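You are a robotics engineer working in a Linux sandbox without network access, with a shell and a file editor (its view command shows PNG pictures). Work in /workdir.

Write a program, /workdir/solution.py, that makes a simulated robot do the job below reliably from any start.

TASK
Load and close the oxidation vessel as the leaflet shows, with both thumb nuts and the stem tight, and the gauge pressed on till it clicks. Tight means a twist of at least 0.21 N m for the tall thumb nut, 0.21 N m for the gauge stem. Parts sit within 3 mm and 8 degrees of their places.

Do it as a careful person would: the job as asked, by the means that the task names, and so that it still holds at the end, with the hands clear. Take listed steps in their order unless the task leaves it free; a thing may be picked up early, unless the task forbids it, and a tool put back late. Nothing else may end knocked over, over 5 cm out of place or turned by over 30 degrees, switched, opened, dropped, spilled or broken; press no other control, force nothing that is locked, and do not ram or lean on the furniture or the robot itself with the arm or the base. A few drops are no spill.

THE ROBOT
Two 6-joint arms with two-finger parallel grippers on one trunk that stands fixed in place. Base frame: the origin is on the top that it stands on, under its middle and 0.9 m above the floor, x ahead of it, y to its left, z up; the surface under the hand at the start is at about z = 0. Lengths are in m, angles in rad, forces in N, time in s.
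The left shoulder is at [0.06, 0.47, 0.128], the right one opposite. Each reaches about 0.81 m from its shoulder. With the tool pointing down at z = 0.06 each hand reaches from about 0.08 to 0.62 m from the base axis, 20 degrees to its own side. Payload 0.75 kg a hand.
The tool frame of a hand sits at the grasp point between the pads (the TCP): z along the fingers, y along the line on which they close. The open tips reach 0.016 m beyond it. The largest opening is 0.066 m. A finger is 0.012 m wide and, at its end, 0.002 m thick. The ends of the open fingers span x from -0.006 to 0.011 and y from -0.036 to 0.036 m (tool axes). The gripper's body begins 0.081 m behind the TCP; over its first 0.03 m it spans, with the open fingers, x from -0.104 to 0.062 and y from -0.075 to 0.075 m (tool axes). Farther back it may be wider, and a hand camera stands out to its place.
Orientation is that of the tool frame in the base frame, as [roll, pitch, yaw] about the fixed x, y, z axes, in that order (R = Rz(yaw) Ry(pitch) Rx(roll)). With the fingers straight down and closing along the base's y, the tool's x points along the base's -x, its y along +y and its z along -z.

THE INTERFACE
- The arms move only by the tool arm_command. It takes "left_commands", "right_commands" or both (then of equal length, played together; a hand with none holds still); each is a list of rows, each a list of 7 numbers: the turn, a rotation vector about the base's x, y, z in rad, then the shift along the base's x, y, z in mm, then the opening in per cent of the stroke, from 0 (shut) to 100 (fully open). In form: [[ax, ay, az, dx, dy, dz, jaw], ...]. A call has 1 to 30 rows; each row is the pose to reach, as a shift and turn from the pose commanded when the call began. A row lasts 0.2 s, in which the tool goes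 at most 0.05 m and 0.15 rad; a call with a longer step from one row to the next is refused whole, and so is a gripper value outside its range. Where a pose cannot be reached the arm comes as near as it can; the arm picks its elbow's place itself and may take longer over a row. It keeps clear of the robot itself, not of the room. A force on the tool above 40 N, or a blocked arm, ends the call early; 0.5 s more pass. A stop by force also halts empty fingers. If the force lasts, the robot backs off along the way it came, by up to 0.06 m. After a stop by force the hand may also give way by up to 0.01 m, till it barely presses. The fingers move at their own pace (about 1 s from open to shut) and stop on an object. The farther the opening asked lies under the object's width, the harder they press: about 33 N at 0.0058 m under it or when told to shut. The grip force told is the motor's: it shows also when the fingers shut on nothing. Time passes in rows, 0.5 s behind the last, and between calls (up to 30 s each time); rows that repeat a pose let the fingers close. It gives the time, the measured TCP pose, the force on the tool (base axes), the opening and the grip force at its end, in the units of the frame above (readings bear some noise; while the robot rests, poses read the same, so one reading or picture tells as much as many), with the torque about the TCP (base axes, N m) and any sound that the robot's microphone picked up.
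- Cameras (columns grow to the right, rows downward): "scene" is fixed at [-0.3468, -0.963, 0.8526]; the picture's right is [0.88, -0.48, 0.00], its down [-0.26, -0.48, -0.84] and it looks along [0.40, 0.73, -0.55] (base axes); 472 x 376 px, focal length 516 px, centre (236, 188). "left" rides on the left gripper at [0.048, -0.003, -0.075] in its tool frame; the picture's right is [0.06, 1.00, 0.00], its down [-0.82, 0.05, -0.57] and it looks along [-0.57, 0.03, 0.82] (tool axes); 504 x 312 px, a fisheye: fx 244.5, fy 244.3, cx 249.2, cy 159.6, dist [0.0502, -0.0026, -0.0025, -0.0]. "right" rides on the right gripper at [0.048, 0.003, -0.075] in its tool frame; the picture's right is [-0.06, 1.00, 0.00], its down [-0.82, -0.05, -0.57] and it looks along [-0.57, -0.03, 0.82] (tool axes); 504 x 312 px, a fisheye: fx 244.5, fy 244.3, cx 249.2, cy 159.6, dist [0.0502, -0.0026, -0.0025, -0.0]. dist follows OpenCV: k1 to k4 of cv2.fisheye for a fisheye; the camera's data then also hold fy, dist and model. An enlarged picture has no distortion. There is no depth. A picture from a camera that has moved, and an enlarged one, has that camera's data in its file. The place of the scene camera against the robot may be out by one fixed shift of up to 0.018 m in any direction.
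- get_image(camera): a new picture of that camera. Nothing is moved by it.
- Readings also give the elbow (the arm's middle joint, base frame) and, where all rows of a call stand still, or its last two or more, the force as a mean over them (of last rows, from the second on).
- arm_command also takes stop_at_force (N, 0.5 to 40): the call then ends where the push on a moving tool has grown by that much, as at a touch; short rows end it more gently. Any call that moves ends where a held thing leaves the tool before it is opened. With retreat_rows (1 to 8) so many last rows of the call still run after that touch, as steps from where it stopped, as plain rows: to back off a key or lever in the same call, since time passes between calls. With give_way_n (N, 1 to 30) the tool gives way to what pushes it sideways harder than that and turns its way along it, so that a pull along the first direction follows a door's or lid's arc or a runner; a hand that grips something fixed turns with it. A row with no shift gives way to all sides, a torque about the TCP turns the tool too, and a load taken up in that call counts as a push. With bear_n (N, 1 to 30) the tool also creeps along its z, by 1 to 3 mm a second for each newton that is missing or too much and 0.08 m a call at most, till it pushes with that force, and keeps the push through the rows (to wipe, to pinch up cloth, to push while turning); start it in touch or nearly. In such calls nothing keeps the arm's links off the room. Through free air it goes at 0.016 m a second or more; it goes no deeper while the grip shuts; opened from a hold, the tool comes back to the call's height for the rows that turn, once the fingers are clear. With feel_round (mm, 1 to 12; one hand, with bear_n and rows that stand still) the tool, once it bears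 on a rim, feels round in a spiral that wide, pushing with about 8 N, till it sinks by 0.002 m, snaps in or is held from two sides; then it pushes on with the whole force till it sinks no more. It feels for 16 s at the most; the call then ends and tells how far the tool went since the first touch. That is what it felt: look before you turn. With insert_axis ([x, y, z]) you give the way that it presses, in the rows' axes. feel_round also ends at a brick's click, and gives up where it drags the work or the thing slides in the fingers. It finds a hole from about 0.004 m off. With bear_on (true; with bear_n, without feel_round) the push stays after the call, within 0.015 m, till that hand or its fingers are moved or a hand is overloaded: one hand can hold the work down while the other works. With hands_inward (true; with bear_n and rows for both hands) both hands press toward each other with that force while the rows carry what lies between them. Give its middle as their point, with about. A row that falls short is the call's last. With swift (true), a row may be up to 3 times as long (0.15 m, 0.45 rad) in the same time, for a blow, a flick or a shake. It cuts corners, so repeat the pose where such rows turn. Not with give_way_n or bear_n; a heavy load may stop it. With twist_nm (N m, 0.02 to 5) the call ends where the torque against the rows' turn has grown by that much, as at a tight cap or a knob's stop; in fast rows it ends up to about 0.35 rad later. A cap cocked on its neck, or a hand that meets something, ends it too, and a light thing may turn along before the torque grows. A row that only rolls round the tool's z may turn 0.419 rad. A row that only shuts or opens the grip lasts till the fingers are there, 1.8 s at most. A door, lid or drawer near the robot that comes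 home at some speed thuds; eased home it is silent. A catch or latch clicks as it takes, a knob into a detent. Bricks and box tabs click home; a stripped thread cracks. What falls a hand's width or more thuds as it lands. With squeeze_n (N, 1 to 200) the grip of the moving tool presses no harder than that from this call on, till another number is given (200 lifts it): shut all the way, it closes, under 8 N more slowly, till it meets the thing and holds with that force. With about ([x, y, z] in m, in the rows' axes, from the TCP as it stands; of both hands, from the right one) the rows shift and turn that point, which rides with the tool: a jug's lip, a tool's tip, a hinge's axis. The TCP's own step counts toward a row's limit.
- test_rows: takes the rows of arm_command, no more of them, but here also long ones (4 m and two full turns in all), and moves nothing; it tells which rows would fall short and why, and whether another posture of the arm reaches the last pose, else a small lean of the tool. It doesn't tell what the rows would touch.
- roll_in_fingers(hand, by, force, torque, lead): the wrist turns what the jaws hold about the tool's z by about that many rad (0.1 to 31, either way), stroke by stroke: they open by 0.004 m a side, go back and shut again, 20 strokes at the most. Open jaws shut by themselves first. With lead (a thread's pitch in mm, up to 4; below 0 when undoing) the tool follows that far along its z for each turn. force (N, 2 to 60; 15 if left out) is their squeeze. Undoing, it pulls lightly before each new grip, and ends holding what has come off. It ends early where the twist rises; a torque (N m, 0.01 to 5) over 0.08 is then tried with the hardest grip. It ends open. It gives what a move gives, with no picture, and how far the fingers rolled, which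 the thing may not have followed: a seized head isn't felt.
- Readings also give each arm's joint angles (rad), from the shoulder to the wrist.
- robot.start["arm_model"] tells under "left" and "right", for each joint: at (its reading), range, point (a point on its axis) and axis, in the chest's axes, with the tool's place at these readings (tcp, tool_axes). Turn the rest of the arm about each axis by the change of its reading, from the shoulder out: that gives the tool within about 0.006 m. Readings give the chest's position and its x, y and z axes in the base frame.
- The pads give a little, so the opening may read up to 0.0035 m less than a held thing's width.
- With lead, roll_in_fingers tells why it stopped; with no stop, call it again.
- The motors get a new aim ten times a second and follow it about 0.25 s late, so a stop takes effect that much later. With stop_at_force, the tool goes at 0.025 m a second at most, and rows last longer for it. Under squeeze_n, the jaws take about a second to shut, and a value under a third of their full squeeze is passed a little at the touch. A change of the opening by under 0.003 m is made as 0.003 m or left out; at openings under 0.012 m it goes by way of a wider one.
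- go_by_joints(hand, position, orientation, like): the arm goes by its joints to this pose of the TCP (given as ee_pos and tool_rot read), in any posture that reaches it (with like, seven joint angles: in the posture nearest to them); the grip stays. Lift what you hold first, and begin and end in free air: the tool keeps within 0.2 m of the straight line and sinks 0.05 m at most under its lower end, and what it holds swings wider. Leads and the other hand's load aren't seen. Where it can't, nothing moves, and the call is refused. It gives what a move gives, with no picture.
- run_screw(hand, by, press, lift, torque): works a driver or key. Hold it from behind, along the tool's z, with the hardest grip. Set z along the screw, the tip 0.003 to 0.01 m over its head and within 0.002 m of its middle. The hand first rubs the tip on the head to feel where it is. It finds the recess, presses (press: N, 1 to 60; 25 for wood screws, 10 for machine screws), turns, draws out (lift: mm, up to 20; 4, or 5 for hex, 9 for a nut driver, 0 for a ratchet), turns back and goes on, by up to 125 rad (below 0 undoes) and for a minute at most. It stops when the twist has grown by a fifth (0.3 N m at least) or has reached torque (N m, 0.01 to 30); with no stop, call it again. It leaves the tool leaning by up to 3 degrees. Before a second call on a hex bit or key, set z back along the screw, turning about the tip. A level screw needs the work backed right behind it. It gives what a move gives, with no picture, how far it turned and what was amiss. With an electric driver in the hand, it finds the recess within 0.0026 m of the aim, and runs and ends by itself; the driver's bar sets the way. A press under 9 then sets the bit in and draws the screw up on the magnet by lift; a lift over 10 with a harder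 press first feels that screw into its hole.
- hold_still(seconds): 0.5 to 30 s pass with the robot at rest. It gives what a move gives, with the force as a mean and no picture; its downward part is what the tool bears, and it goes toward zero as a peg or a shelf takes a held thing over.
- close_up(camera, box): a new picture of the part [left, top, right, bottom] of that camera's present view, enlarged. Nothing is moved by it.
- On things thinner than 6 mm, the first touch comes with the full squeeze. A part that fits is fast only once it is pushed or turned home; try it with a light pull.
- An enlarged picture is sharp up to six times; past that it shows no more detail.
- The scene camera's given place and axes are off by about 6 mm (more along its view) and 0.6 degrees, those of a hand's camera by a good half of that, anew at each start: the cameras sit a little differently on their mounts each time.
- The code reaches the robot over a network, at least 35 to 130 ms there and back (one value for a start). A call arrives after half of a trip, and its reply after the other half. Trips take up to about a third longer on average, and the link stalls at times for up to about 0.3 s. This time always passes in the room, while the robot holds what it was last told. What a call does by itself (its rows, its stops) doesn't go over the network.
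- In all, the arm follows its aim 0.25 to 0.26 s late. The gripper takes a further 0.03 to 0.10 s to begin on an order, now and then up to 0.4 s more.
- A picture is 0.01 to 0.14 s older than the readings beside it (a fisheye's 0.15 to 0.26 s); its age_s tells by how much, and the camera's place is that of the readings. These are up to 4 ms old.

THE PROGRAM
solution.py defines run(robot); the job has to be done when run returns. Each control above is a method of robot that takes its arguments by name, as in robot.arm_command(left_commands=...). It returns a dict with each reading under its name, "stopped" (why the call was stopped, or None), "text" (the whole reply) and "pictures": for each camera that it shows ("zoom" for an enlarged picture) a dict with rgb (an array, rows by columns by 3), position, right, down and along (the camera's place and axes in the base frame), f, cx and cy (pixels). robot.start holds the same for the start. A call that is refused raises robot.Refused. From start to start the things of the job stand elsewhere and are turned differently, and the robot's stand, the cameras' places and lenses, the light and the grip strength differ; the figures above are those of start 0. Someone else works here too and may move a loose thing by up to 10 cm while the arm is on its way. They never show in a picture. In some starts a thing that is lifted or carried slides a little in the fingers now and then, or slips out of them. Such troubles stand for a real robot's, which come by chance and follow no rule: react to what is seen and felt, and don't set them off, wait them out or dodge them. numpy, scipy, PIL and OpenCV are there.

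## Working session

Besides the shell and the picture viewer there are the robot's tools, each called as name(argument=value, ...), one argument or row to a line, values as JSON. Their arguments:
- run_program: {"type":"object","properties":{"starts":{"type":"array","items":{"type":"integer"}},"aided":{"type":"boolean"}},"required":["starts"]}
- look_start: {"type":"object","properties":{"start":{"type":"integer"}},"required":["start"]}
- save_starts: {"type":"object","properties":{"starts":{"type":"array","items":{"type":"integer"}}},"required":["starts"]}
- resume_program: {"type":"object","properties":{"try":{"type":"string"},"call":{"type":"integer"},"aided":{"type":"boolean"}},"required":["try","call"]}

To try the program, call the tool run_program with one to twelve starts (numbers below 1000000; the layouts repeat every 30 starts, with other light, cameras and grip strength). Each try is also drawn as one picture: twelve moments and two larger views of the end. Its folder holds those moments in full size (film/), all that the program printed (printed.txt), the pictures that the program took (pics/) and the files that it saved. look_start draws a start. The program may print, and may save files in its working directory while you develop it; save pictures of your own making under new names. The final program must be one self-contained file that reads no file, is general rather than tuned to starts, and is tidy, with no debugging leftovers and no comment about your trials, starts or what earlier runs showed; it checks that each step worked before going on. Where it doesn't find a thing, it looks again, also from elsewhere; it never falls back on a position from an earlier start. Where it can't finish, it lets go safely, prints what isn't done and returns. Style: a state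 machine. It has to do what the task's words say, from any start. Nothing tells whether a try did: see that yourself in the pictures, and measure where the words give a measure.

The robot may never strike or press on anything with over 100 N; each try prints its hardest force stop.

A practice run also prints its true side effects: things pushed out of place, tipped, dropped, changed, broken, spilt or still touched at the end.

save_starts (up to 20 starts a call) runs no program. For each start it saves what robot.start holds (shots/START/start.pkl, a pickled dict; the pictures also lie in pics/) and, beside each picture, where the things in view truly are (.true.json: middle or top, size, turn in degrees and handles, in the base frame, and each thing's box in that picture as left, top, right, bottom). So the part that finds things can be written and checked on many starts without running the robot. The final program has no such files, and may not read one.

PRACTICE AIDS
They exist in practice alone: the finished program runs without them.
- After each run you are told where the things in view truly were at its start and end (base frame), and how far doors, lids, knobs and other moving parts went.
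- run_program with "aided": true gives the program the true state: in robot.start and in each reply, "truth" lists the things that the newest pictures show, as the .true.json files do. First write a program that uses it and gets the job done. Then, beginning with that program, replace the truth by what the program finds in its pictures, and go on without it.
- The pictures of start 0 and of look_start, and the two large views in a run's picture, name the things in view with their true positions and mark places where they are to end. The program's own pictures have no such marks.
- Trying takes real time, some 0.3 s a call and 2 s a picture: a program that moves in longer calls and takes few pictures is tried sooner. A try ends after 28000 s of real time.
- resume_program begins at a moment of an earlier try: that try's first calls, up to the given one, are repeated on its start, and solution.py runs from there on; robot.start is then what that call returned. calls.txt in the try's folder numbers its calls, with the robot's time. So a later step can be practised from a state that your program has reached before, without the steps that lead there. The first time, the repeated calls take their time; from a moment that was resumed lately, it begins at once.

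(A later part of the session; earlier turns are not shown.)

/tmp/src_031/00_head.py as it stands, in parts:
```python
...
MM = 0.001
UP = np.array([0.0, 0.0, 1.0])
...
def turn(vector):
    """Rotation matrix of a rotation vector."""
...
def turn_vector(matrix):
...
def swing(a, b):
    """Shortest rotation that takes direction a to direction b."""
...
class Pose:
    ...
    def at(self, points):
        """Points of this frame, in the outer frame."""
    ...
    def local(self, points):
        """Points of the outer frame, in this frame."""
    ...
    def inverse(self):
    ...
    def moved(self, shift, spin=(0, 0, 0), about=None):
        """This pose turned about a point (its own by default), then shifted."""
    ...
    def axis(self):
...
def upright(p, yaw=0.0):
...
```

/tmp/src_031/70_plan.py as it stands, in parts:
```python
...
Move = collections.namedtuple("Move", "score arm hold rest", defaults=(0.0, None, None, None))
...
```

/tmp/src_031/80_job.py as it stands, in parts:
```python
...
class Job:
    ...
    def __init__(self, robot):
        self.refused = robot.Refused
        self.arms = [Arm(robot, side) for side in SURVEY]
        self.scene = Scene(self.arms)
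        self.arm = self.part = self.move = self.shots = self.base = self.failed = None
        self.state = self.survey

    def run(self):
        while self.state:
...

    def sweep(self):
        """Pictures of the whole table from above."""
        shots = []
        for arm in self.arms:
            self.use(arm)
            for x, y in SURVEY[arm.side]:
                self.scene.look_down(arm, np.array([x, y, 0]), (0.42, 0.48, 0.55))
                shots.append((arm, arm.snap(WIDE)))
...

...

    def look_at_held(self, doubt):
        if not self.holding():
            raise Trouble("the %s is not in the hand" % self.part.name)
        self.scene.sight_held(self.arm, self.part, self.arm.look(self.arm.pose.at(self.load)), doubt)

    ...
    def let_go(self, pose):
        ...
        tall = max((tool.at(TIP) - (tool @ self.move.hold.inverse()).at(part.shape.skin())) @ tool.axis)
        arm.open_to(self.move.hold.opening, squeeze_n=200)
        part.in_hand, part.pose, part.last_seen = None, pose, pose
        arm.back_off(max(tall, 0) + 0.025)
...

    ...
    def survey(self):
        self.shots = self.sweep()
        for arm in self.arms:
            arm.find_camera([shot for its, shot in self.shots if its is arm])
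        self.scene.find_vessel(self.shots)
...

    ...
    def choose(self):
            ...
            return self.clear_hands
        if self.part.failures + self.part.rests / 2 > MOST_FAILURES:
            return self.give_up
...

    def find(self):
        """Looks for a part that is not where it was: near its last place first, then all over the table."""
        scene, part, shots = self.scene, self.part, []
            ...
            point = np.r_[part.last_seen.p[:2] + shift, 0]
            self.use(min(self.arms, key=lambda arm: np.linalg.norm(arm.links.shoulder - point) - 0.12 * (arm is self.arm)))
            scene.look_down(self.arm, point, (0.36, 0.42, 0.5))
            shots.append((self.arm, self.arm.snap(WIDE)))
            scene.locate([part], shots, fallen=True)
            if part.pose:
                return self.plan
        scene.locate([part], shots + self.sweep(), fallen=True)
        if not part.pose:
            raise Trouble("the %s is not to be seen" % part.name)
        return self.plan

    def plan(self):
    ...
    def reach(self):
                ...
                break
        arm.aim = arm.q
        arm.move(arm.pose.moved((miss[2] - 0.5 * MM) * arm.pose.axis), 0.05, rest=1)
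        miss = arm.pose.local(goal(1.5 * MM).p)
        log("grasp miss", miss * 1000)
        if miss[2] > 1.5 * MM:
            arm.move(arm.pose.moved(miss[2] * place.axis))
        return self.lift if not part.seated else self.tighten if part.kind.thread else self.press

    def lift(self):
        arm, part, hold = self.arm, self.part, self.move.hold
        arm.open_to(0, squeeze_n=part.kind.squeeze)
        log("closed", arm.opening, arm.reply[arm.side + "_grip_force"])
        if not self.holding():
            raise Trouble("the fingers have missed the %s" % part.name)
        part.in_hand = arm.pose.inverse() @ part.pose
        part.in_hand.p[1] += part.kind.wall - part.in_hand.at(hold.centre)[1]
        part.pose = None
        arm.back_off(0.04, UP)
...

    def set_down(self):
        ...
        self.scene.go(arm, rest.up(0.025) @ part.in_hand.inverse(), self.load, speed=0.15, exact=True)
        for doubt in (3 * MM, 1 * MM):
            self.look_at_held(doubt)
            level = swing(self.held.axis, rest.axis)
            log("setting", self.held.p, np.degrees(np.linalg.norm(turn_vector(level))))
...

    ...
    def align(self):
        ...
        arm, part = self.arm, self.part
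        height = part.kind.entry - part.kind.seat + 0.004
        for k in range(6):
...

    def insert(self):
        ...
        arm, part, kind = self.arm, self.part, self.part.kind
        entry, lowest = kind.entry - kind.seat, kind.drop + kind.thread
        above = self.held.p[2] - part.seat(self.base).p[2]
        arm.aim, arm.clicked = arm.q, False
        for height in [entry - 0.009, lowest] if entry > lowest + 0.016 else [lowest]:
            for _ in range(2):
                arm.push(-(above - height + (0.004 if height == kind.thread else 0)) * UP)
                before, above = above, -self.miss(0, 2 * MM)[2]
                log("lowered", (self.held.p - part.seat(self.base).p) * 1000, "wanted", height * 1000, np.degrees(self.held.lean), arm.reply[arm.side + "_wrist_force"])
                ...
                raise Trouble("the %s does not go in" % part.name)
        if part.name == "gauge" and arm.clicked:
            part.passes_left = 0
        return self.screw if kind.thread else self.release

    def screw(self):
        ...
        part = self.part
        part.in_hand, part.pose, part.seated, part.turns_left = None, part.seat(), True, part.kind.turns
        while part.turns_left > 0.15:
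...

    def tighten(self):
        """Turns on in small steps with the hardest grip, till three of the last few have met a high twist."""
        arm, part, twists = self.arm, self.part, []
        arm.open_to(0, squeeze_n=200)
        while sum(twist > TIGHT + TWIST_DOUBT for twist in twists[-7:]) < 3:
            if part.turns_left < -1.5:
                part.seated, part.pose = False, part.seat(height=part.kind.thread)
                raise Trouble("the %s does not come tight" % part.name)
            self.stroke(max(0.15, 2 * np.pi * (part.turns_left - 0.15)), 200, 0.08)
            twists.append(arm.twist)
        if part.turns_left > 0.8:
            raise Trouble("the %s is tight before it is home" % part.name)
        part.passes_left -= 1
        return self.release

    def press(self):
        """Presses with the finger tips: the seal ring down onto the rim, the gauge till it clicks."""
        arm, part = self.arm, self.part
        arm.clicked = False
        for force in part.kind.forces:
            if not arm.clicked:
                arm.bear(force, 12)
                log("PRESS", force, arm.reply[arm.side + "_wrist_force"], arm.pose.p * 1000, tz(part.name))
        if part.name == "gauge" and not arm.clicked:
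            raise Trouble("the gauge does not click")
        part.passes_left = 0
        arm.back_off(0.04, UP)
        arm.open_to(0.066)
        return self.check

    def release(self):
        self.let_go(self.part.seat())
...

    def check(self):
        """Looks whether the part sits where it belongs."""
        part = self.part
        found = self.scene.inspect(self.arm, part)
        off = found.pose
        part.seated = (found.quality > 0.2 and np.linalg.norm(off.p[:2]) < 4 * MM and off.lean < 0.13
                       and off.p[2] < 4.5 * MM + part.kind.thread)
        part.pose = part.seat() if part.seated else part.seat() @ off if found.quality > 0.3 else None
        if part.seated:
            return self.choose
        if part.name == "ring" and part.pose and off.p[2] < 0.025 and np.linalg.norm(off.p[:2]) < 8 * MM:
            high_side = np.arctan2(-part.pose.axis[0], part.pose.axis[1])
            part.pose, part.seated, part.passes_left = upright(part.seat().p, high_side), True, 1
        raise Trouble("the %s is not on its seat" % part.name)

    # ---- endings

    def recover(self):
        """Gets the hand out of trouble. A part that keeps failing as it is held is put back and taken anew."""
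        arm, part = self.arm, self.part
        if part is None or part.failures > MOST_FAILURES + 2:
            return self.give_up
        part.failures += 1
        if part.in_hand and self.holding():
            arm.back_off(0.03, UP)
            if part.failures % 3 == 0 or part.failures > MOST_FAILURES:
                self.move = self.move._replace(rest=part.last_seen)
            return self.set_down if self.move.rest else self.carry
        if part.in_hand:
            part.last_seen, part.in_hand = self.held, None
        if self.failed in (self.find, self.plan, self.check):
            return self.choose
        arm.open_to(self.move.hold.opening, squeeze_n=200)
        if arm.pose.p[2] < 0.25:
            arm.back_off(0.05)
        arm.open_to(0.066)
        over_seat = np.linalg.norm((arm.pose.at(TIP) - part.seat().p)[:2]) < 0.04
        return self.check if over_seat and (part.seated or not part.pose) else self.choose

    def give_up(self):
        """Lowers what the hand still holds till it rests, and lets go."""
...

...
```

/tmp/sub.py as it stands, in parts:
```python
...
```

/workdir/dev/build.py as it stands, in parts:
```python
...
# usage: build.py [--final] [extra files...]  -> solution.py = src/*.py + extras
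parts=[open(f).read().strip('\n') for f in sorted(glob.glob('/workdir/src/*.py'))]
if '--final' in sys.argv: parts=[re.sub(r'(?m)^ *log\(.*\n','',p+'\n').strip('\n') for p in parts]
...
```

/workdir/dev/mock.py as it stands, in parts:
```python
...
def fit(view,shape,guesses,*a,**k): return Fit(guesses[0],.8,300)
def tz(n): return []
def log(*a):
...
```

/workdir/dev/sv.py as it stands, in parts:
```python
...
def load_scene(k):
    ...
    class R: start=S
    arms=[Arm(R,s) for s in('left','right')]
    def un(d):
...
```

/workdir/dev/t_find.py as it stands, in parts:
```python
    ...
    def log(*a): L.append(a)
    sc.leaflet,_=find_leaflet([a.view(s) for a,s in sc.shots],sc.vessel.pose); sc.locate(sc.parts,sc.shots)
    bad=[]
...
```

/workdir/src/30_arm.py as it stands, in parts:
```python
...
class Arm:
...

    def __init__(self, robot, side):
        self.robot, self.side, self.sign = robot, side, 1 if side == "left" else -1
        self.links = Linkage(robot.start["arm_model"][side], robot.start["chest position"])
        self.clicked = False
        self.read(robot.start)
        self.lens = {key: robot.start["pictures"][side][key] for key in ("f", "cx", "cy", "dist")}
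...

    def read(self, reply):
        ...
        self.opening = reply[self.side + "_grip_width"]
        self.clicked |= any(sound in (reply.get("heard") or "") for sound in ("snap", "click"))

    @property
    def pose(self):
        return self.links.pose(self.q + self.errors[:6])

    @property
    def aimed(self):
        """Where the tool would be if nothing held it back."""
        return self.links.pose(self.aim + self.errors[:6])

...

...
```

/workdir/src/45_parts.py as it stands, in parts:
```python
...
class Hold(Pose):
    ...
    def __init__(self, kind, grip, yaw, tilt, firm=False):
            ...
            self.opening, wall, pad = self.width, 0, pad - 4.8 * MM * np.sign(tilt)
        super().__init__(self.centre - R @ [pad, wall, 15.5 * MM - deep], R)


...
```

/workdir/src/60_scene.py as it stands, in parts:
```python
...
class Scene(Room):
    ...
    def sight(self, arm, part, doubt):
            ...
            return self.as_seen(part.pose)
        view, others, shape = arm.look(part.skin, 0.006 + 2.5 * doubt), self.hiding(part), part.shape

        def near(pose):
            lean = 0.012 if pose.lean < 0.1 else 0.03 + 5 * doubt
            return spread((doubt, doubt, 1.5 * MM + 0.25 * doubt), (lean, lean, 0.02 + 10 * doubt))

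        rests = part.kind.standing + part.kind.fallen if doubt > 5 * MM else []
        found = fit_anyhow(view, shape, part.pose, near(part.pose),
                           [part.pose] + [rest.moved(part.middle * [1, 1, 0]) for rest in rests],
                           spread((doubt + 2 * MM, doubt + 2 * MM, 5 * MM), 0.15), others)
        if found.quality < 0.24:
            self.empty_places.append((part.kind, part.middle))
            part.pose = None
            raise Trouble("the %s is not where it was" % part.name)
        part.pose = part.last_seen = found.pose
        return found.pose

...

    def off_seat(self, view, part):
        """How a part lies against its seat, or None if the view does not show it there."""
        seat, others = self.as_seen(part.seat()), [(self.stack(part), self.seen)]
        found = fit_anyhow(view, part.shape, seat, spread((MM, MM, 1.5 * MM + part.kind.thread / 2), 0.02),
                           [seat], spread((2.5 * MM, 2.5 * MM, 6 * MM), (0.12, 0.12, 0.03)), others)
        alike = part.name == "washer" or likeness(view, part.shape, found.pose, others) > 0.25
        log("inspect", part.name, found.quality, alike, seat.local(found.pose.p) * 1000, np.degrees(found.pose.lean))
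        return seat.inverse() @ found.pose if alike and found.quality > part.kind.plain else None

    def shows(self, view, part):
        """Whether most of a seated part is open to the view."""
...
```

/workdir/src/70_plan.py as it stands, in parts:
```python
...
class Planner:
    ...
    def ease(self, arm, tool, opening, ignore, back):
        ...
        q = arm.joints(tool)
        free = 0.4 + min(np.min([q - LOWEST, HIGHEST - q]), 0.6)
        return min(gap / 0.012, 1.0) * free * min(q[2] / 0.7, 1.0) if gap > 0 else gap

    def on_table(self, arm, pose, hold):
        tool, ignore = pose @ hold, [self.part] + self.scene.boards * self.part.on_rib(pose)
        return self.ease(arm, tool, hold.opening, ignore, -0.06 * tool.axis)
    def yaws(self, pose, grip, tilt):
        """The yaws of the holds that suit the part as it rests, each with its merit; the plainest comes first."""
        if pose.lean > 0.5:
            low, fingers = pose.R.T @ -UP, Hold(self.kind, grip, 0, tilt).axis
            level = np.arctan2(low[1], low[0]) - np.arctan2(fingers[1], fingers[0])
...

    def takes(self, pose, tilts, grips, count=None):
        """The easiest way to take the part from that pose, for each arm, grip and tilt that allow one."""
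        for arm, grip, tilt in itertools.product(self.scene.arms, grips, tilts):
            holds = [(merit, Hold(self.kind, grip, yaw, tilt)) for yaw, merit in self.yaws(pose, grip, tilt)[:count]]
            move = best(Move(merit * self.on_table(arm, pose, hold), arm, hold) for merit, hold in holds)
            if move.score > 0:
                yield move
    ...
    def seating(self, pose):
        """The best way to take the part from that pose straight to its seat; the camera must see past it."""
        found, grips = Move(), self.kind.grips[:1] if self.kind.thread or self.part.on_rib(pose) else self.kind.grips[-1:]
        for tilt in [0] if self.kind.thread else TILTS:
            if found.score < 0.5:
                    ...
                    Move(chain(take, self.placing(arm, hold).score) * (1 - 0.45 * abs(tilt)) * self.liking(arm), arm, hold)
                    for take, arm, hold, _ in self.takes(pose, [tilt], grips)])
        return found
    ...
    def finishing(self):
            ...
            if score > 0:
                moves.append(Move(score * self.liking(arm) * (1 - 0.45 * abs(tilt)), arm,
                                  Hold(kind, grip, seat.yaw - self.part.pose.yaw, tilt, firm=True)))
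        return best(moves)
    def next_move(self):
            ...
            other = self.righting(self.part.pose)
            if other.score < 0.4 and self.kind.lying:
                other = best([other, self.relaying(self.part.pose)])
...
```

```bash
cd /workdir; cat > /tmp/ed1.py <<'EOF'
exec(open('/tmp/sub.py').read())
# ---- arm: shared sounds
sub('30_arm.py','''    def __init__(self, robot, side):
        self.robot, self.side, self.sign = robot, side, 1 if side == "left" else -1
        self.links = Linkage(robot.start["arm_model"][side], robot.start["chest position"])
        self.clicked = False
''','''    def __init__(self, robot, side, sounds):
        self.robot, self.side, self.sign, self.sounds = robot, side, 1 if side == "left" else -1, sounds
        self.links = Linkage(robot.start["arm_model"][side], robot.start["chest position"])
''')
sub('30_arm.py','''        self.clicked |= any(sound in (reply.get("heard") or "") for sound in ("snap", "click"))
''','''        self.sounds.append(reply.get("heard") or "")
''')
# ---- parts
sub('45_parts.py','''        super().__init__(self.centre - R @ [pad, wall, 15.5 * MM - deep], R)
''','''        self.loose = self.width + 4.5 * MM if wall else self.opening
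        super().__init__(self.centre - R @ [pad, wall, 15.5 * MM - deep], R)
''')
# ---- scene
s=open('/workdir/src/60_scene.py').read()
s=s[:s.index('    def off_seat')]+'''    def off_seat(self, view, part):
        """The fit of a part against its seat, or None if the view does not show it there."""
        seat, others = self.as_seen(part.seat()), [(self.stack(part), self.seen)]
        found = fit_anyhow(view, part.shape, seat, spread((MM, MM, 1.5 * MM + part.kind.thread / 2), 0.02),
                           [seat], spread((2.5 * MM, 2.5 * MM, 6 * MM), (0.12, 0.12, 0.03)), others)
        alike = part.name == "washer" or likeness(view, part.shape, found.pose, others) > 0.6
        found.pose = seat.inverse() @ found.pose
        log("inspect", part.name, found.quality, alike, found.pose.p * 1000, np.degrees(found.pose.lean))
        return found if alike and found.quality > 0.27 and found.pose.p[2] > -3 * MM - part.kind.thread / 2 else None
'''
open('/workdir/src/60_scene.py','w').write(s)
sub('60_scene.py','''        view, others, shape = arm.look(part.skin, 0.006 + 2.5 * doubt), self.hiding(part), part.shape

        def near(pose):
            lean = 0.012 if pose.lean < 0.1 else 0.03 + 5 * doubt
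            return spread((doubt, doubt, 1.5 * MM + 0.25 * doubt), (lean, lean, 0.02 + 10 * doubt))

        rests = part.kind.standing + part.kind.fallen if doubt > 5 * MM else []
        found = fit_anyhow(view, shape, part.pose, near(part.pose),
                           [part.pose] + [rest.moved(part.middle * [1, 1, 0]) for rest in rests],
                           spread((doubt + 2 * MM, doubt + 2 * MM, 5 * MM), 0.15), others)
''','''        guess, lean = part.pose, 0.03 + 5 * doubt
        if guess.lean < 0.12:
            guess, lean = guess.moved(0, turn_vector(swing(guess.axis, UP)), part.middle), 0.012
        rests = part.kind.standing + part.kind.fallen if doubt > 5 * MM else []
        found = fit_anyhow(arm.look(part.skin, 0.006 + 2.5 * doubt), part.shape, guess,
                           spread((doubt, doubt, 1.5 * MM + 0.25 * doubt), (lean, lean, 0.02 + 10 * doubt)),
                           [guess] + [rest.moved(part.middle * [1, 1, 0]) for rest in rests],
                           spread((doubt + 2 * MM, doubt + 2 * MM, 5 * MM), 0.15), self.hiding(part))
''')
# ---- planner
sub('70_plan.py','''        free = 0.4 + min(np.min([q - LOWEST, HIGHEST - q]), 0.6)
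        return min(gap / 0.012, 1.0) * free * min(q[2] / 0.7, 1.0) if gap > 0 else gap
''','''        free = 0.4 + min(np.min([q - LOWEST, HIGHEST - q]), 0.6)
        failed = sum(its is arm and np.linalg.norm(pose.p - tool.p) < 0.06 and np.linalg.norm(pose.R - tool.R) < 0.6
                     for its, pose in self.part.failures)
        return min(gap / 0.012, 1.0) * free * min(q[2] / 0.7, 1.0) * 0.5 ** failed if gap > 0 else gap
''')
sub('70_plan.py','''        if pose.lean > 0.5:
            low, fingers''','''        if 0.5 < pose.lean < 2.8:
            low, fingers''')
sub('70_plan.py','''            holds = [(merit, Hold(self.kind, grip, yaw, tilt)) for yaw, merit in self.yaws(pose, grip, tilt)[:count]]
            move = best(Move(merit * self.on_table(arm, pose, hold), arm, hold) for merit, hold in holds)
''','''            holds = [(merit, Hold(self.kind, grip, yaw, tilt)) for yaw, merit in self.yaws(pose, grip, tilt)[:count]]
            move = best(Move(merit * self.on_table(arm, pose, hold), arm, hold) for merit, hold in holds if self.spans(hold))
''')
sub('70_plan.py','''    def takes(self''','''    def spans(self, hold):
        """Whether the fingers stay clear of the part but for where they grip it."""
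        fingers = hold.at(np.vstack(finger_points(hold.width + 2 * MM, np.arange(15.5, -30, -3))))
        return self.kind.wall or hold.grip in self.kind.ends or self.part.shape.distance(fingers).min() > -1.5 * MM

    def takes(self''')
sub('70_plan.py','''        found, grips = Move(), self.kind.grips[:1] if self.kind.thread or self.part.on_rib(pose) else self.kind.grips[-1:]
''','''        found, grip = Move(), self.kind.grips[-1 if len(self.kind.ribs) and not self.part.on_rib(pose) else 0]
''')
sub('70_plan.py','self.takes(pose, [tilt], grips)','self.takes(pose, [tilt], [grip])')
sub('70_plan.py','''self.liking(arm) * (1 - 0.45 * abs(tilt)), arm,
                                  Hold(kind''','''self.liking(arm) * (1 - 1.1 * abs(tilt)), arm,
                                  Hold(kind''')
sub('70_plan.py','if other.score < 0.4 and self.kind.lying:','if other.score < 0.4 and self.part.pose.lean > 0.5:')
# ---- job
J='80_job.py'
sub(J,'''        self.arms = [Arm(robot, side) for side in SURVEY]
        self.scene = Scene(self.arms)
''','''        self.sounds, self.sweeps = [], 0
        self.arms = [Arm(robot, side, self.sounds) for side in SURVEY]
        self.scene = Scene(self.arms)
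''')
sub(J,'''        """Pictures of the whole table from above."""
        shots = []
''','''        """Pictures of the whole table from above, each time from other places."""
        shots, shift = [], 0.05 * bool(self.sweeps) * turn(2.4 * self.sweeps * UP)[:, 0]
        self.sweeps += 1
''')
sub(J,'np.array([x, y, 0]), (0.42','shift + [x, y, 0], (0.42')
sub(J,'''    @property
    def held(self):''','''    @property
    def clicked(self):
        """Whether the gauge has been heard to snap on, and not to come off since."""
        heard = " ".join(self.sounds)
        return max(heard.rfind("snap"), heard.rfind("click")) > heard.rfind("pop")

    @property
    def held(self):''')
sub(J,'def look_at_held(self, doubt):','def look_at_held(self):')
sub(J,'self.arm.look(self.arm.pose.at(self.load)), doubt)','self.arm.look(self.arm.pose.at(self.load)))')
sub(J,'''        arm.open_to(self.move.hold.opening, squeeze_n=200)
        part.in_hand, part.pose''','''        arm.open_to(self.move.hold.loose, squeeze_n=200)
        part.in_hand, part.pose''')
sub(J,'''        self.shots = self.sweep()
        for arm in self.arms:
''','''        self.scene = Scene(self.arms)
        self.shots = self.sweep()
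        for arm in self.arms:
            arm.errors = np.zeros(9)
''')
sub(J,'if self.part.failures + self.part.rests / 2','if len(self.part.failures) + self.part.rests / 2')
sub(J,'''near its last place first, then all over the table."""''','''near its last place, all over the table, and on its seat."""''')
sub(J,'''            self.use(min(self.arms, key=lambda arm: np.linalg.norm(arm.links.shoulder - point) - 0.12 * (arm is self.arm)))
            scene.look_down(self.arm, point, (0.36, 0.42, 0.5))
''','''            self.look_down(point, (0.36, 0.42, 0.5))
''')
sub(J,'''        if not part.pose:
            raise Trouble("the %s is not to be seen" % part.name)
        return self.plan
''','''        if part.pose:
            return self.plan
        self.look_down(part.seat().p, (0.2, 0.25, 0.3))
        scene.seen = scene.vessel.pose
        return self.check
''')
sub(J,'''    def sweep(self):''','''    def look_down(self, point, distances):
        self.use(min(self.arms, key=lambda arm: np.linalg.norm(arm.links.shoulder - point) - 0.12 * (arm is self.arm)))
        self.scene.look_down(self.arm, point, distances)

    def sweep(self):''')
sub(J,'''        arm.aim = arm.q
        arm.move(arm.pose.moved((miss[2] - 0.5 * MM) * arm.pose.axis), 0.05, rest=1)
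        miss = arm.pose.local(goal(1.5 * MM).p)
        log("grasp miss", miss * 1000)
        if miss[2] > 1.5 * MM:
            arm.move(arm.pose.moved(miss[2] * place.axis))
''','''        arm.aim = arm.q
        for _ in range(3):
            if np.hypot(*miss[:2]) > 5 * MM:
                break
            arm.move(arm.pose.moved((miss[2] - 0.5 * MM) * arm.pose.axis), 0.05, rest=1)
            miss = arm.pose.local(goal(1.5 * MM).p)
            log("grasp depth", miss * 1000)
            if -2 * MM < miss[2] < 1.5 * MM:
                break
        if np.linalg.norm(miss) > 5 * MM:
            raise Trouble("the fingers do not get round the %s" % part.name)
        if hold.deep_to_floor:
            arm.push(-0.003 * UP)
''')
sub(J,'''        log("closed", arm.opening, arm.reply[arm.side + "_grip_force"])
''','''        log("closed", arm.opening, arm.reply[arm.side + "_grip_force"])
        if len(part.kind.ribs) and arm.opening > hold.width + 2.5 * MM:
            arm.open_to(hold.opening)
            arm.back_off(2 * MM, UP)
            arm.open_to(0)
''')
sub(J,'''        part.pose = None
        arm.back_off(0.04, UP)
        self.look_at_held(2 * MM)
''','''        part.pose, part.turns_left = None, part.kind.turns
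        arm.back_off(0.04, UP)
        self.look_at_held()
''')
sub(J,'''        for doubt in (3 * MM, 1 * MM):
            self.look_at_held(doubt)
''','''        for _ in range(2):
            self.look_at_held()
''')
sub(J,'part.kind.entry - part.kind.seat + 0.004','part.kind.entry - part.kind.seat + 0.005')
sub(J,'''        entry, lowest = kind.entry - kind.seat, kind.drop + kind.thread
        above = self.held.p[2] - part.seat(self.base).p[2]
        arm.aim, arm.clicked = arm.q, False
''','''        deeper = max(self.move.hold.at(TIP)[2] - part.in_hand.local(TIP)[2], 0)
        entry, lowest = kind.entry - kind.seat, kind.drop + kind.thread + deeper * bool(kind.drop)
        above = self.held.p[2] - part.seat(self.base).p[2]
        arm.aim = arm.q
''')
sub(J,'''        if part.name == "gauge" and arm.clicked:
            part.passes_left = 0
''','')
sub(J,'part.in_hand, part.pose, part.seated, part.turns_left = None, part.seat(), True, part.kind.turns','part.in_hand, part.pose, part.seated = None, part.seat(), True')
s=open('/workdir/src/'+J).read()
a,b=s.index('    def tighten(self):'),s.index('    def release(self):')
s=s[:a]+'''    def tighten(self):
        """Turns on in small steps with the hardest grip, till three of the last few have met a high twist.

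        One is enough where the fingers begin to roll off the part.
        """
        arm, part, highs = self.arm, self.part, []
        arm.open_to(0, squeeze_n=200)
        grip = arm.opening
        while sum(highs[-7:]) < (3 if arm.opening > grip - 1.5 * MM else 1):
            if part.turns_left < -1.5:
                part.seated, part.pose = False, part.seat(height=part.kind.thread)
                raise Trouble("the %s does not come tight" % part.name)
            self.stroke(max(0.15, 2 * np.pi * (part.turns_left - 0.15)), 200, 0.08)
            highs.append(arm.twist > TIGHT + TWIST_DOUBT)
        part.turns_left, part.passes_left = 0.0, part.passes_left - 1
        return self.release

    def press(self):
        """Presses with the finger tips: the seal ring down onto the rim, the gauge till it clicks."""
        arm, part = self.arm, self.part
        for force in part.kind.forces:
            if not (part.name == "gauge" and self.clicked):
                arm.bear(force, 12)
                log("PRESS", force, arm.reply[arm.side + "_wrist_force"], arm.pose.p * 1000, tz(part.name))
        arm.back_off(0.04, UP)
        arm.open_to(0.066)
        part.passes_left = 0
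        return self.check

'''+s[b:]
a,b=s.index('    def check(self):'),s.index('    def give_up(self):')
s=s[:a]+'''    def check(self):
        """Looks whether the part is on its seat, and whether it is home there."""
        scene, part = self.scene, self.part
        view = scene.inspect(self.arm, part, 3 * MM)
        found = scene.off_seat(view, part)
        part.seated, part.pose = False, found and part.seat() @ found.pose
        if not found:
            raise Trouble("the %s is not to be seen" % part.name)
        aside, above, lean = np.linalg.norm(found.pose.p[:2]), found.pose.p[2], found.pose.lean
        part.seated = home = aside < 4 * MM and above < 4.5 * MM + part.kind.thread and lean < 0.13
        if part.name == "ring":
            home &= found.quality > 0.65 - 0.07 * len(part.failures)
            part.seated = aside < 8 * MM and above < 0.025
            for other in (other for other in scene.parts if other.name in ("cover", "spring")):
                if other.seated and not scene.off_seat(view, other):
                    other.seated, other.pose = False, None
        elif part.name == "gauge":
            home &= self.clicked
        elif part.kind.thread:
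            home &= above < 3 * MM and not part.passes_left
        if not part.seated:
            raise Trouble("the %s is not on its seat" % part.name)
        high_side = np.arctan2(-part.pose.axis[0], part.pose.axis[1])
        part.pose = upright(part.seat().p, high_side) if part.name == "ring" else part.seat()
        if not home and not part.passes_left:
            part.passes_left = 1
            raise Trouble("the %s is not home" % part.name)
        part.passes_left *= not home
        return self.choose

    # ---- endings

    def recover(self):
        """Gets the hand out of trouble. A part that keeps failing as it is held is put back and taken anew."""
        arm, part = self.arm, self.part
        if part is None:
            return self.survey if self.sweeps < 3 else self.give_up
        part.failures.append((arm, arm.aimed))
        if len(part.failures) > MOST_FAILURES + 3:
            return self.give_up
        if part.in_hand and self.holding():
            arm.back_off(0.03, UP)
            if len(part.failures) % 3 == 0 or len(part.failures) > MOST_FAILURES:
                self.move = self.move._replace(rest=part.last_seen)
            return self.set_down if self.move.rest else self.carry
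        if part.in_hand:
            part.last_seen, part.in_hand = self.held, None
        if self.failed in (self.find, self.plan, self.check):
            return self.choose
        arm.open_to(self.move.hold.loose, squeeze_n=200)
        if arm.pose.p[2] < 0.25:
            arm.back_off(0.05)
        arm.open_to(0.066)
        over_seat = np.linalg.norm((arm.pose.at(TIP) - part.seat().p)[:2]) < 0.04
        return self.check if over_seat and part.seated else self.choose

'''+s[b:]
open('/workdir/src/'+J,'w').write(s)
sub(J,'''        if hold.deep_to_floor:
''','''        if len(part.kind.ribs) and not part.seated and not part.on_rib(part.pose):
''')
EOF
python3 /tmp/ed1.py
sed -i "s/arms=\[Arm(R,s) for s in('left','right')\]/arms=[Arm(R,s,[]) for s in('left','right')]/" dev/sv.py
sed -i "s/sc.leaflet,_=find_leaflet/sc.leaflet=find_leaflet/" dev/t_find.py
sed -i "s/^def tz(n): return \[\]/def tz(n): return []\ndef likeness(*a): return 1/" dev/mock.py
export OMP_NUM_THREADS=1 OPENBLAS_NUM_THREADS=1; (timeout 500 python3 dev/mock.py - 0 2 4 6 & timeout 500 python3 dev/mock.py - 1 3 5 7; wait) 2>&1 | cut -c1-400
```

```text
== 1 The vessel is loaded and closed.
   sim 905 s, 408 moves, 160 pics, cpu 37
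== 0 The vessel is loaded and closed.
   sim 926 s, 419 moves, 165 pics, cpu 39
== 3 The vessel is loaded and closed.
   sim 873 s, 395 moves, 155 pics, cpu 36
== 2 [way carry cover 0.005 ] The vessel is loaded and closed.
   sim 895 s, 402 moves, 155 pics, cpu 36
== 5 The vessel is loaded and closed.
   sim 867 s, 394 moves, 155 pics, cpu 30
== 4 The vessel is loaded and closed.
   sim 931 s, 409 moves, 155 pics, cpu 38
== 7 The vessel is loaded and closed.
   sim 944 s, 434 moves, 170 pics, cpu 41
== 6 The vessel is loaded and closed.
   sim 913 s, 416 moves, 165 pics, cpu 43
```

```bash
cd /workdir; export OMP_NUM_THREADS=1 OPENBLAS_NUM_THREADS=1; (timeout 560 python3 dev/t_find.py 0 2 > /tmp/tf0.txt & timeout 560 python3 dev/t_find.py 1 2 > /tmp/tf1.txt; wait) 2>&1 | cut -c1-300; cat /tmp/tf0.txt /tmp/tf1.txt | sort -n | cut -c1-200
```

```text
0 13 []
1 14 ['nut [-0. -0. -3.] 76/60']
2 13 []
3 14 []
4 14 []
5 15 []
6 15 []
7 14 []
8 14 []
9 14 []
10 14 ['liner MISSING']
11 13 []
12 15 []
13 15 []
14 13 ['coil [-14.  -2.  -4.] 1/0']
15 14 []
16 14 []
17 16 []
18 16 []
19 16 []
20 16 []
21 15 []
22 15 ['head [14.  1. -1.] 0/0', 'nut [14. -2. -5.] 89/96', 'gasket [13.  0. -1.] 0/0']
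23 16 []
24 17 []
25 15 []
26 14 []
27 15 []
28 15 []
29 17 []
```

```bash
cd /workdir; export OMP_NUM_THREADS=1 OPENBLAS_NUM_THREADS=1; cat > /tmp/t1.py <<'EOF'
__name__='x'
exec(open('/workdir/dev/sv.py').read()); exec(open('/workdir/dev/show.py').read().split("exec(open('/workdir/dev/lib.py').read())")[1])
sc=load_scene(0)
def log(*a): print('   ',a[1],'%.2f'%a[2],a[3],a[4].round(1),'%.1f'%a[5],end='')
for f in sorted(glob.glob('/workdir/runs/031_*/fits/*RING.pkl')):
    d=load_fit(f)
    if d['state']!='check': continue
    sc.vessel.pose=sc.seen=d['O'][0][1]
    for p in sc.parts[:4]: p.seated=True; p.pose=p.seat()
    sc.parts[4].seated=False
    print(f[18:26],end='')
    for p in sc.parts[2:5]: sc.off_seat(d['view'],p)
    print()
EOF
python3 /tmp/t1.py
```

```text
start31/    cover 0.68 True [ 0.2 -0.4  1.1] 0.3    spring 0.63 True [ 0.1  0.3 -0.1] 1.4    ring 0.62 False [-0.9 -0.3 -7.6] 6.9
start31/    cover 0.60 True [-0.9  0.6  0.4] 0.6    spring 0.44 True [-1.2  0.5  1.1] 0.6    ring 0.72 True [0.4 0.  0.2] 1.0
start34/    cover 0.61 True [-0.   0.1  0. ] 1.1    spring 0.53 True [-0.4  0.3  0.2] 0.2    ring 0.51 False [ 0.8 -0.4 -3.3] 3.8
start34/    cover 0.55 True [-0.6  0.3 -0.2] 0.3    spring 0.45 True [-0.8  0.8 -0.3] 0.8    ring 0.72 True [-0.4  0.4 13.2] 11.9
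start34/    cover 0.69 True [-0.4 -0.8 -1.2] 0.7    spring 0.54 True [-0.8 -0.3 -1.3] 1.0    ring 0.85 True [-0.8  0.7 -1.7] 1.0
start35/    cover 0.50 True [ 0.1 -0.9 -0.3] 0.4    spring 0.51 True [ 0.3  0.1 -0.1] 0.5    ring 0.31 False [0.9 1.3 1.9] 0.4
start35/    cover 0.36 False [ 0.9  0.8 -2.4] 0.8    spring 0.44 False [-1.1  2.  -1.8] 0.3    ring 0.50 False [ 1.5  0.7 -3.8] 6.9
start39/    cover 0.65 True [-0.4 -0.2 -0.7] 0.4    spring 0.43 True [-0.5  0.5 -1. ] 0.7    ring 0.69 True [-1.4 -1.6 -5.4] 2.1
start39/    cover 0.46 True [-0.1  0.1 -0.1] 0.3    spring 0.47 True [-0.5  0.7 -0.7] 0.6    ring 0.74 True [-0.2  0.5 12. ] 17.1
start39/    cover 0.57 True [-0.5 -0.  -0.5] 0.5    spring 0.50 True [-0.6  0.7 -0.6] 0.9    ring 0.90 True [ 0.   1.  -1.2] 1.0
start40/    cover 0.68 True [-1.1 -1.1 -1.5] 0.7    spring 0.59 True [-2.2 -2.7 -1.6] 2.1    ring 0.86 True [-1.4 -0.5 -4.2] 1.8
start40/    cover 0.65 True [-0.9  0.2 -0.4] 0.9    spring 0.51 True [-0.9 -0.6 -0.3] 0.9    ring 0.81 True [ 0.   1.  -0.9] 0.5
start44/    cover 0.44 True [-0.5 -0.6 -0.3] 1.3    spring 0.63 True [-0.  -1.9 -2.3] 2.5    ring 0.29 False [1.1 0.9 0.7] 0.0
start44/    cover 0.70 True [-0.2  0.1 -0.3] 0.4    spring 0.58 True [-0.  -0.5 -0.8] 0.9    ring 0.39 True [-1.2  0.8  1.8] 1.4
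start44/    cover 0.61 True [0.2 0.1 0. ] 0.4    spring 0.55 True [-0.1 -0.3 -0.8] 0.3    ring 0.84 True [-1.5  0.8 -0.6] 0.8
start47/    cover 0.66 True [-0.7  0.1 -1.2] 0.7    spring 0.61 True [-0.7  0.3 -1.1] 0.4    ring 0.61 False [-0.7 -0.7 -2.2] 8.6
start47/    cover 0.55 True [-0.5  0.8 -0.3] 0.2    spring 0.40 True [-0.3  1.4 -0.2] 0.8    ring 0.80 True [-1.1  0.3 -1.1] 0.9
start49/    cover 0.54 True [ 0.1  0.4 -0.7] 0.4    spring 0.46 True [-0.2  0.6  0.7] 0.3    ring 0.66 True [-0.   0.5 -4.9] 4.6
start49/    cover 0.57 True [-0.  -0.1 -0.1] 0.5    spring 0.52 True [-0.2 -0.4  0.4] 0.6    ring 0.82 True [ 0.   1.  -1.1] 0.8
start52/    cover 0.52 True [ 0.3  0.4 -0.8] 0.7    spring 0.40 True [-0.   0.3 -0.4] 0.2    ring 0.41 False [-0.8  0.4 -0.4] 6.0
start52/    cover 0.54 True [-1.1  0.2  3. ] 0.6    spring 0.40 True [-1.5  0.1  1.8] 0.2    ring 0.71 True [-0.8 -0.2  2.3] 0.9
start55/    cover 0.57 True [-0.1 -0.  -0.1] 0.3    spring 0.57 True [-0.2 -0.1 -0.6] 0.5    ring 0.71 True [ 0.1 -1.1 -6.1] 6.4
start55/    cover 0.45 True [-0.4  0.1  0.7] 0.7    spring 0.40 True [-1.  -0.1 -1. ] 0.4    ring 0.79 True [-0.6 -0.2 -0.3] 1.2
start57/    cover 0.68 True [ 0.5  0.8 -0.2] 0.1    spring 0.54 True [-0.6 -0.9 -7.5] 7.1    ring 0.34 False [0.7 0.6 0.3] 0.1
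start57/    cover 0.63 True [-0.7  1.4 -3.4] 0.9    spring 0.51 True [-1.3  0.8 -0.8] 0.5    ring 0.41 False [-0.9  1.2 -3.3] 4.3
```

```bash
cd /workdir; grep -E "STATE.* ring|TROUBLE.*ring|inspect ring|TRUTH.* ring" runs/031_start40/log.txt | cut -c1-200; grep -E "STATE.* ring|TROUBLE.*ring|inspect ring|TRUTH.* ring" runs/031_start31/log.txt | cut -c1-200
```

```text
[171 320] STATE plan ring left
[171 320] STATE reach ring left
[178 331] TRUTH reach ring [([0.244, 0.272, 0.018], 0, 0.016, -56.0)]
[178 331] STATE lift ring left
[181 334] STATE carry ring left
[183 344] STATE align ring left
[189 355] STATE insert ring left
[191 357] TRUTH insert ring [([0.34, -0.03, 0.112], 1, 0.109, 109.0)]
[191 357] STATE release ring left
[194 362] STATE check ring left
[195 362] inspect ring 0.8066 [ 0.    1.01 -0.96] 0.8515
[195 362] TRUTH check ring [([0.34, -0.03, 0.09], 0, 0.088, 109.0)]
[171 333] STATE plan ring left
[171 333] STATE reach ring left
[178 344] TRUTH reach ring [([0.147, 0.203, 0.018], 0, 0.016, -85.0)]
[178 344] STATE lift ring left
[181 348] STATE carry ring left
[183 357] STATE align ring left
[187 363] STATE insert ring left
[189 364] TRUTH insert ring [([0.24, -0.03, 0.113], 1, 0.111, 99.0)]
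[189 364] STATE release ring left
[192 369] STATE check ring left
[193 369] inspect ring 0.7517 [ 0.45 -0.09  0.28] 3.0496
[193 369] TRUTH check ring [([0.241, -0.029, 0.09], 0, 0.088, 100.0)]
```

```bash
cd /workdir; python3 - <<'EOF'
exec(open('/tmp/sub.py').read())
sub('60_scene.py','''        return found if alike and found.quality > 0.27 and found.pose.p[2] > -3 * MM - part.kind.thread / 2 else None
''','''        sunk = found.pose.p[2] < -(3 if part.name == "ring" else 6) * MM
        return found if alike and found.quality > 0.27 and not sunk else None
''')
EOF
cat > exp/drop.py <<'EOF'
# practice only: lets go of parts on the way, to try the recovery
DROP=dict(p=.6,at=None,done=set(),rng=None)
_lift=Job.lift
@functools.wraps(_lift)
def lift(self):
    D=DROP; p=self.part
    if D['rng'] is None:
        D['rng']=np.random.default_rng(int(abs(sum(self.arm.robot.start['left_ee_pos']))*1e6)); D['pick']={id(q):D['rng'].random()<D['p'] for q in self.scene.parts}
    D['at']=None
    if D['pick'][id(p)] and id(p) not in D['done'] and (not self.move.rest or D['rng'].random()<.5): D['at']=D['rng'].uniform(.6,6); D['done'].add(id(p))
    return _lift(self)
Job.lift=lift
_send=Arm.send
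def send(self,orders,**o):
    D=DROP; job=DEV['job']
    if D['at'] is None or not job.part.in_hand or self.jaw>0: return _send(self,orders,**o)
    n=int(D['at']/.2)+1
    if n>=len(orders)-1 and job.state.__name__=='lift' or n>len(orders)+8: D['at']-=.2*len(orders); return _send(self,orders,**o)
    D['at']=None; n=max(1,min(n,len(orders)-4)); _send(self,orders[:n+1],**o); self.aim=self.q
    log('DROP',job.part.name,job.held.p); self.open_to(self.opening+.007); self.open_to(0)
    self.reply['stopped']='let go for practice'; return False
Arm.send=send
_give_up=Job.give_up
@functools.wraps(_give_up)
def give_up(self):
    _give_up(self); sc=self.scene; p=self.part
    if p is None: return self.clear_hands
    log('SKIP',p.name)
    for q in list(sc.parts):
        if q is p or q.base is p and q.name!='ring' or p.name=='liner' and q.name=='spring' or p.name=='head' and not q.seated:
            if q.pose and not q.seated: sc.things.append(Thing(q.name,q.shape,q.pose))
            sc.parts.remove(q); sc.things.remove(q); q.seated=True; q.pose=q.seat()
    return self.choose
Job.give_up=give_up
MOST_FAILURES=4
EOF
python3 dev/build.py exp/hooks.py exp/drop.py; cp -r src /tmp/src_033
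```

```text
(no output)
```

run_program(
  starts=[36,38,41,42,43,45,46,50,51,53,54,56],
  aided=true,
)

```text
start 36: the program ran to its end; ended at 772 s after 408 calls; force stops 8, the hardest at 45 N; side effects: none; picture: runs/033_start36/film.png
truly, at the start (base frame, m): glass liner middle [0.425, 0.021, 0.042], turned -149.0 degrees; copper coil middle [0.141, 0.324, 0.037], turned 58.0 degrees; white liner cover middle [0.349, 0.217, 0.009], turned -99.0 degrees; hold-down spring middle [0.315, 0.116, 0.008], turned -156.0 degrees; black seal ring middle [0.212, 0.173, 0.018], turned -117.0 degrees; steel vessel head middle [0.376, -0.211, 0.025], turned 12.0 degrees; steel washer middle [0.18, 0.111, 0.017], turned -117.0 degrees; steel washer middle [0.157, 0.066, 0.017], turned -117.0 degrees; copper gasket middle [0.245, -0.262, 0.017], turned -90.0 degrees; tall thumb nut middle [0.186, -0.262, 0.012], turned 35.0 degrees; tall thumb nut middle [0.423, -0.301, 0.014], turned 165.0 degrees; gauge stem middle [0.314, 0.065, 0.012], turned 133.0 degrees; pressure gauge middle [0.178, -0.35, 0.02], turned -175.0 degrees; rib board middle [0.185, 0.12, 0.008], turned -117.0 degrees; peg board middle [0.245, -0.25, 0.011], turned -90.0 degrees; leaflet middle [0.626, -0.21, 0.133], turned -93.0 degrees
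truly, at the end (base frame, m): glass liner middle [0.481, 0.037, 0.023], turned 124.0 degrees; copper coil middle [0.141, 0.324, 0.037], turned 58.0 degrees; white liner cover middle [0.349, 0.217, 0.009], turned -99.0 degrees; hold-down spring middle [0.315, 0.116, 0.008], turned -156.0 degrees; black seal ring middle [0.34, 0.017, 0.067], turned 179.0 degrees; steel vessel head middle [0.36, -0.152, 0.025], turned 18.0 degrees; steel washer middle [0.18, 0.111, 0.017], turned -117.0 degrees; steel washer middle [0.157, 0.066, 0.017], turned -117.0 degrees; copper gasket middle [0.245, -0.262, 0.017], turned -90.0 degrees; tall thumb nut middle [0.186, -0.262, 0.012], turned 35.0 degrees; tall thumb nut middle [0.423, -0.301, 0.014], turned 165.0 degrees; gauge stem middle [0.314, 0.065, 0.012], turned 133.0 degrees; pressure gauge middle [0.178, -0.35, 0.02], turned -175.0 degrees; steel ball pot middle [0.357, -0.652, 0.016], turned -78.0 degrees; black ball cup middle [0.25, -0.65, 0.006], turned -90.0 degrees; peg board middle [0.245, -0.25, 0.011], turned -90.0 degrees
carry: the left arm was stopped: let go for practice
reach: the liner is not where it was
reach: the liner is not where it was
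reach: the liner is not where it was
reach: the liner is not where it was
carry: the left arm was stopped: let go for practice
check: the ring is not to be seen
check: the ring is not to be seen
check: the ring is not to be seen
check: the ring is not to be seen
insert: the vessel is not seen under the head
align: the vessel is not seen under the head
align: the vessel is not seen under the head
align: the head is not seen in the hand
align: the head is not seen in the hand
set_down: the head is not seen in the hand
set_down: the head is not seen in the hand
set_down: the head is not seen in the hand
The vessel is loaded and closed.

start 38: the program ran to its end; ended at 2085 s after 1149 calls; force stops 0; side effects: none; picture: runs/033_start38/film.png
truly, at the start (base frame, m): glass liner middle [0.266, 0.029, 0.042], turned -79.0 degrees; copper coil middle [0.489, 0.208, 0.037], turned 109.0 degrees; white liner cover middle [0.489, 0.09, 0.009], turned 90.0 degrees; hold-down spring middle [0.342, 0.22, 0.008], turned 24.0 degrees; black seal ring middle [0.169, 0.193, 0.018], turned -107.0 degrees; steel vessel head middle [0.414, -0.279, 0.025], turned -136.0 degrees; steel washer middle [0.148, 0.127, 0.017], turned -107.0 degrees; steel washer middle [0.133, 0.079, 0.017], turned -107.0 degrees; copper gasket middle [0.113, -0.151, 0.017], turned -76.0 degrees; tall thumb nut middle [0.377, 0.066, 0.012], turned -58.0 degrees; tall thumb nut middle [0.448, -0.082, 0.014], turned -25.0 degrees; gauge stem middle [0.382, -0.164, 0.012], turned 3.0 degrees; pressure gauge middle [0.283, -0.075, 0.02], turned 49.0 degrees; rib board middle [0.151, 0.136, 0.008], turned -107.0 degrees; peg board middle [0.11, -0.139, 0.011], turned -76.0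 degrees; leaflet middle [0.646, -0.175, 0.133], turned -82.0 degrees
truly, at the end (base frame, m): glass liner middle [0.341, -0.03, 0.062], turned -24.0 degrees; copper coil middle [0.341, -0.029, 0.061], turned 155.0 degrees; white liner cover middle [0.341, -0.03, 0.11], turned 73.0 degrees; hold-down spring middle [0.341, -0.029, 0.118], turned 121.0 degrees; black seal ring middle [0.341, -0.031, 0.09], turned 148.0 degrees; steel vessel head middle [0.341, -0.03, 0.117], turned -90.0 degrees; steel washer middle [0.341, -0.092, 0.1], turned 170.0 degrees; steel washer middle [0.129, 0.1, 0.009], turned -108.0 degrees; copper gasket middle [0.341, -0.03, 0.133], turned 105.0 degrees; tall thumb nut middle [0.34, -0.092, 0.121], turned 111.0 degrees; tall thumb nut middle [0.34, 0.032, 0.122], turned 24.0 degrees; gauge stem middle [0.341, -0.031, 0.165], turned 63.0 degrees; pressure gauge middle [0.341, -0.032, 0.204], turned 71.0 degrees; steel ball pot middle [0.357, -0.652, 0.016], turned -78.0 degrees; black ball cup middle [0.25, -0.65, 0.006], turned -90.0 degrees; computer mouse middle [0.08, 0.628, 0.019], turned -95.0 degrees
carry: the right arm was stopped: let go for practice
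carry: the left arm was stopped: let go for practice
carry: the left arm was stopped: let go for practice
check: the ring is not home
carry: the left arm was stopped: let go for practice
plan: no arm can take the washer to its place
plan: no arm can take the washer to its place
plan: no arm can take the washer to its place
plan: no arm can take the washer to its place
carry: the left arm was stopped: let go for practice
carry: the left arm was stopped: let go for practice
carry: the right arm was stopped: let go for practice
check: the nut is not to be seen
set_down: the right arm was stopped: let go for practice
carry: the right arm was stopped: let go for practice
The vessel is loaded and closed.

start 41: the program ran to its end; ended at 1443 s after 783 calls; force stops 0; side effects: none; picture: runs/033_start41/film.png
truly, at the start (base frame, m): glass liner middle [0.491, 0.284, 0.042], turned -122.0 degrees; copper coil middle [0.468, 0.003, 0.037], turned 125.0 degrees; white liner cover middle [0.404, 0.076, 0.009], turned 74.0 degrees; hold-down spring middle [0.243, -0.003, 0.008], turned 61.0 degrees; black seal ring middle [0.153, 0.189, 0.018], turned -99.0 degrees; steel vessel head middle [0.407, -0.372, 0.025], turned -42.0 degrees; steel washer middle [0.142, 0.12, 0.017], turned -99.0 degrees; steel washer middle [0.134, 0.071, 0.017], turned -99.0 degrees; copper gasket middle [0.199, -0.236, 0.017], turned -70.0 degrees; tall thumb nut middle [0.37, -0.205, 0.012], turned 78.0 degrees; tall thumb nut middle [0.158, -0.13, 0.02], turned -170.0 degrees; gauge stem middle [0.273, -0.413, 0.012], turned -167.0 degrees; pressure gauge middle [0.391, -0.085, 0.02], turned -151.0 degrees; rib board middle [0.144, 0.13, 0.008], turned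 -99.0 degrees; peg board middle [0.195, -0.225, 0.011], turned -70.0 degrees; leaflet middle [0.66, -0.127, 0.133], turned -81.0 degrees
truly, at the end (base frame, m): glass liner middle [0.99, 0.525, 0.023], turned 37.0 degrees; copper coil middle [0.469, 0.003, 0.037], turned 125.0 degrees; white liner cover middle [0.404, 0.076, 0.009], turned 70.0 degrees; hold-down spring middle [0.243, -0.003, 0.008], turned 61.0 degrees; black seal ring middle [0.144, 0.215, 0.013], turned -100.0 degrees; steel vessel head middle [0.34, -0.031, 0.113], turned 90.0 degrees; steel washer middle [0.35, 0.049, 0.001], turned -62.0 degrees; steel washer middle [0.321, -0.104, 0.001], turned 20.0 degrees; copper gasket middle [0.271, -0.116, 0.001], turned -120.0 degrees; tall thumb nut middle [0.34, 0.032, 0.122], turned -31.0 degrees; tall thumb nut middle [0.34, -0.092, 0.122], turned -118.0 degrees; gauge stem middle [0.391, -0.303, 0.031], turned -51.0 degrees; pressure gauge middle [0.391, -0.085, 0.02], turned -151.0 degrees; steel ball pot middle [0.357, -0.652, 0.016], turned -78.0 degrees; black ball cup middle [0.25, -0.65, 0.006], turned -90.0 degrees; peg board middle [0.193, -0.223, 0.011], turned -70.0 degrees
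carry: the left arm was stopped: let go for practice
reach: the liner is not where it was
reach: the liner is not where it was
reach: the liner is not where it was
reach: the liner is not where it was
carry: the left arm was stopped: let go for practice
plan: no arm can take the ring to its place
plan: no arm can take the ring to its place
plan: no arm can take the ring to its place
plan: no arm can take the ring to its place
carry: the left arm was stopped: let go for practice
plan: no arm can take the washer to its place
plan: no arm can take the washer to its place
plan: no arm can take the washer to its place
plan: no arm can take the washer to its place
carry: the right arm was stopped: let go for practice
plan: no arm can take the washer to its place
plan: no arm can take the washer to its place
plan: no arm can take the washer to its place
plan: no arm can take the washer to its place
carry: the left arm was stopped: let go for practice
check: the nut is not to be seen
tighten: the fingers have lost the nut
check: the nut is not to be seen
check: the nut is not home
carry: the right arm was stopped: let go for practice
plan: no arm can take the gasket to its place
plan: no arm can take the gasket to its place
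plan: no arm can take the gasket to its place
plan: no arm can take the gasket to its place
set_down: the right arm was stopped: let go for practice
reach: the stem is not where it was
lift: the stem is not seen in the hand
set_down: the stem is not in the hand
The vessel is loaded and closed.

start 42: the program ran to its end; ended at 1535 s after 883 calls; force stops 2, the hardest at 45 N; side effects: none; picture: runs/033_start42/film.png
truly, at the start (base frame, m): glass liner middle [0.234, 0.091, 0.042], turned 171.0 degrees; copper coil middle [0.487, 0.279, 0.037], turned -178.0 degrees; white liner cover middle [0.386, 0.034, 0.009], turned -170.0 degrees; hold-down spring middle [0.373, 0.19, 0.008], turned -20.0 degrees; black seal ring middle [0.095, 0.289, 0.018], turned -62.0 degrees; steel vessel head middle [0.372, -0.126, 0.025], turned -158.0 degrees; steel washer middle [0.128, 0.227, 0.017], turned -62.0 degrees; steel washer middle [0.151, 0.183, 0.017], turned -62.0 degrees; copper gasket middle [0.124, -0.199, 0.017], turned -112.0 degrees; tall thumb nut middle [0.16, 0.055, 0.012], turned 148.0 degrees; tall thumb nut middle [0.177, -0.018, 0.014], turned 158.0 degrees; gauge stem middle [0.328, 0.105, 0.012], turned -38.0 degrees; pressure gauge middle [0.39, -0.26, 0.02], turned -125.0 degrees; leaflet middle [0.591, -0.135, 0.133], turned -97.0 degrees; rib board middle [0.123, 0.236, 0.008], turned -62.0 degrees; peg board middle [0.129, -0.187, 0.011], turned -112.0 degrees
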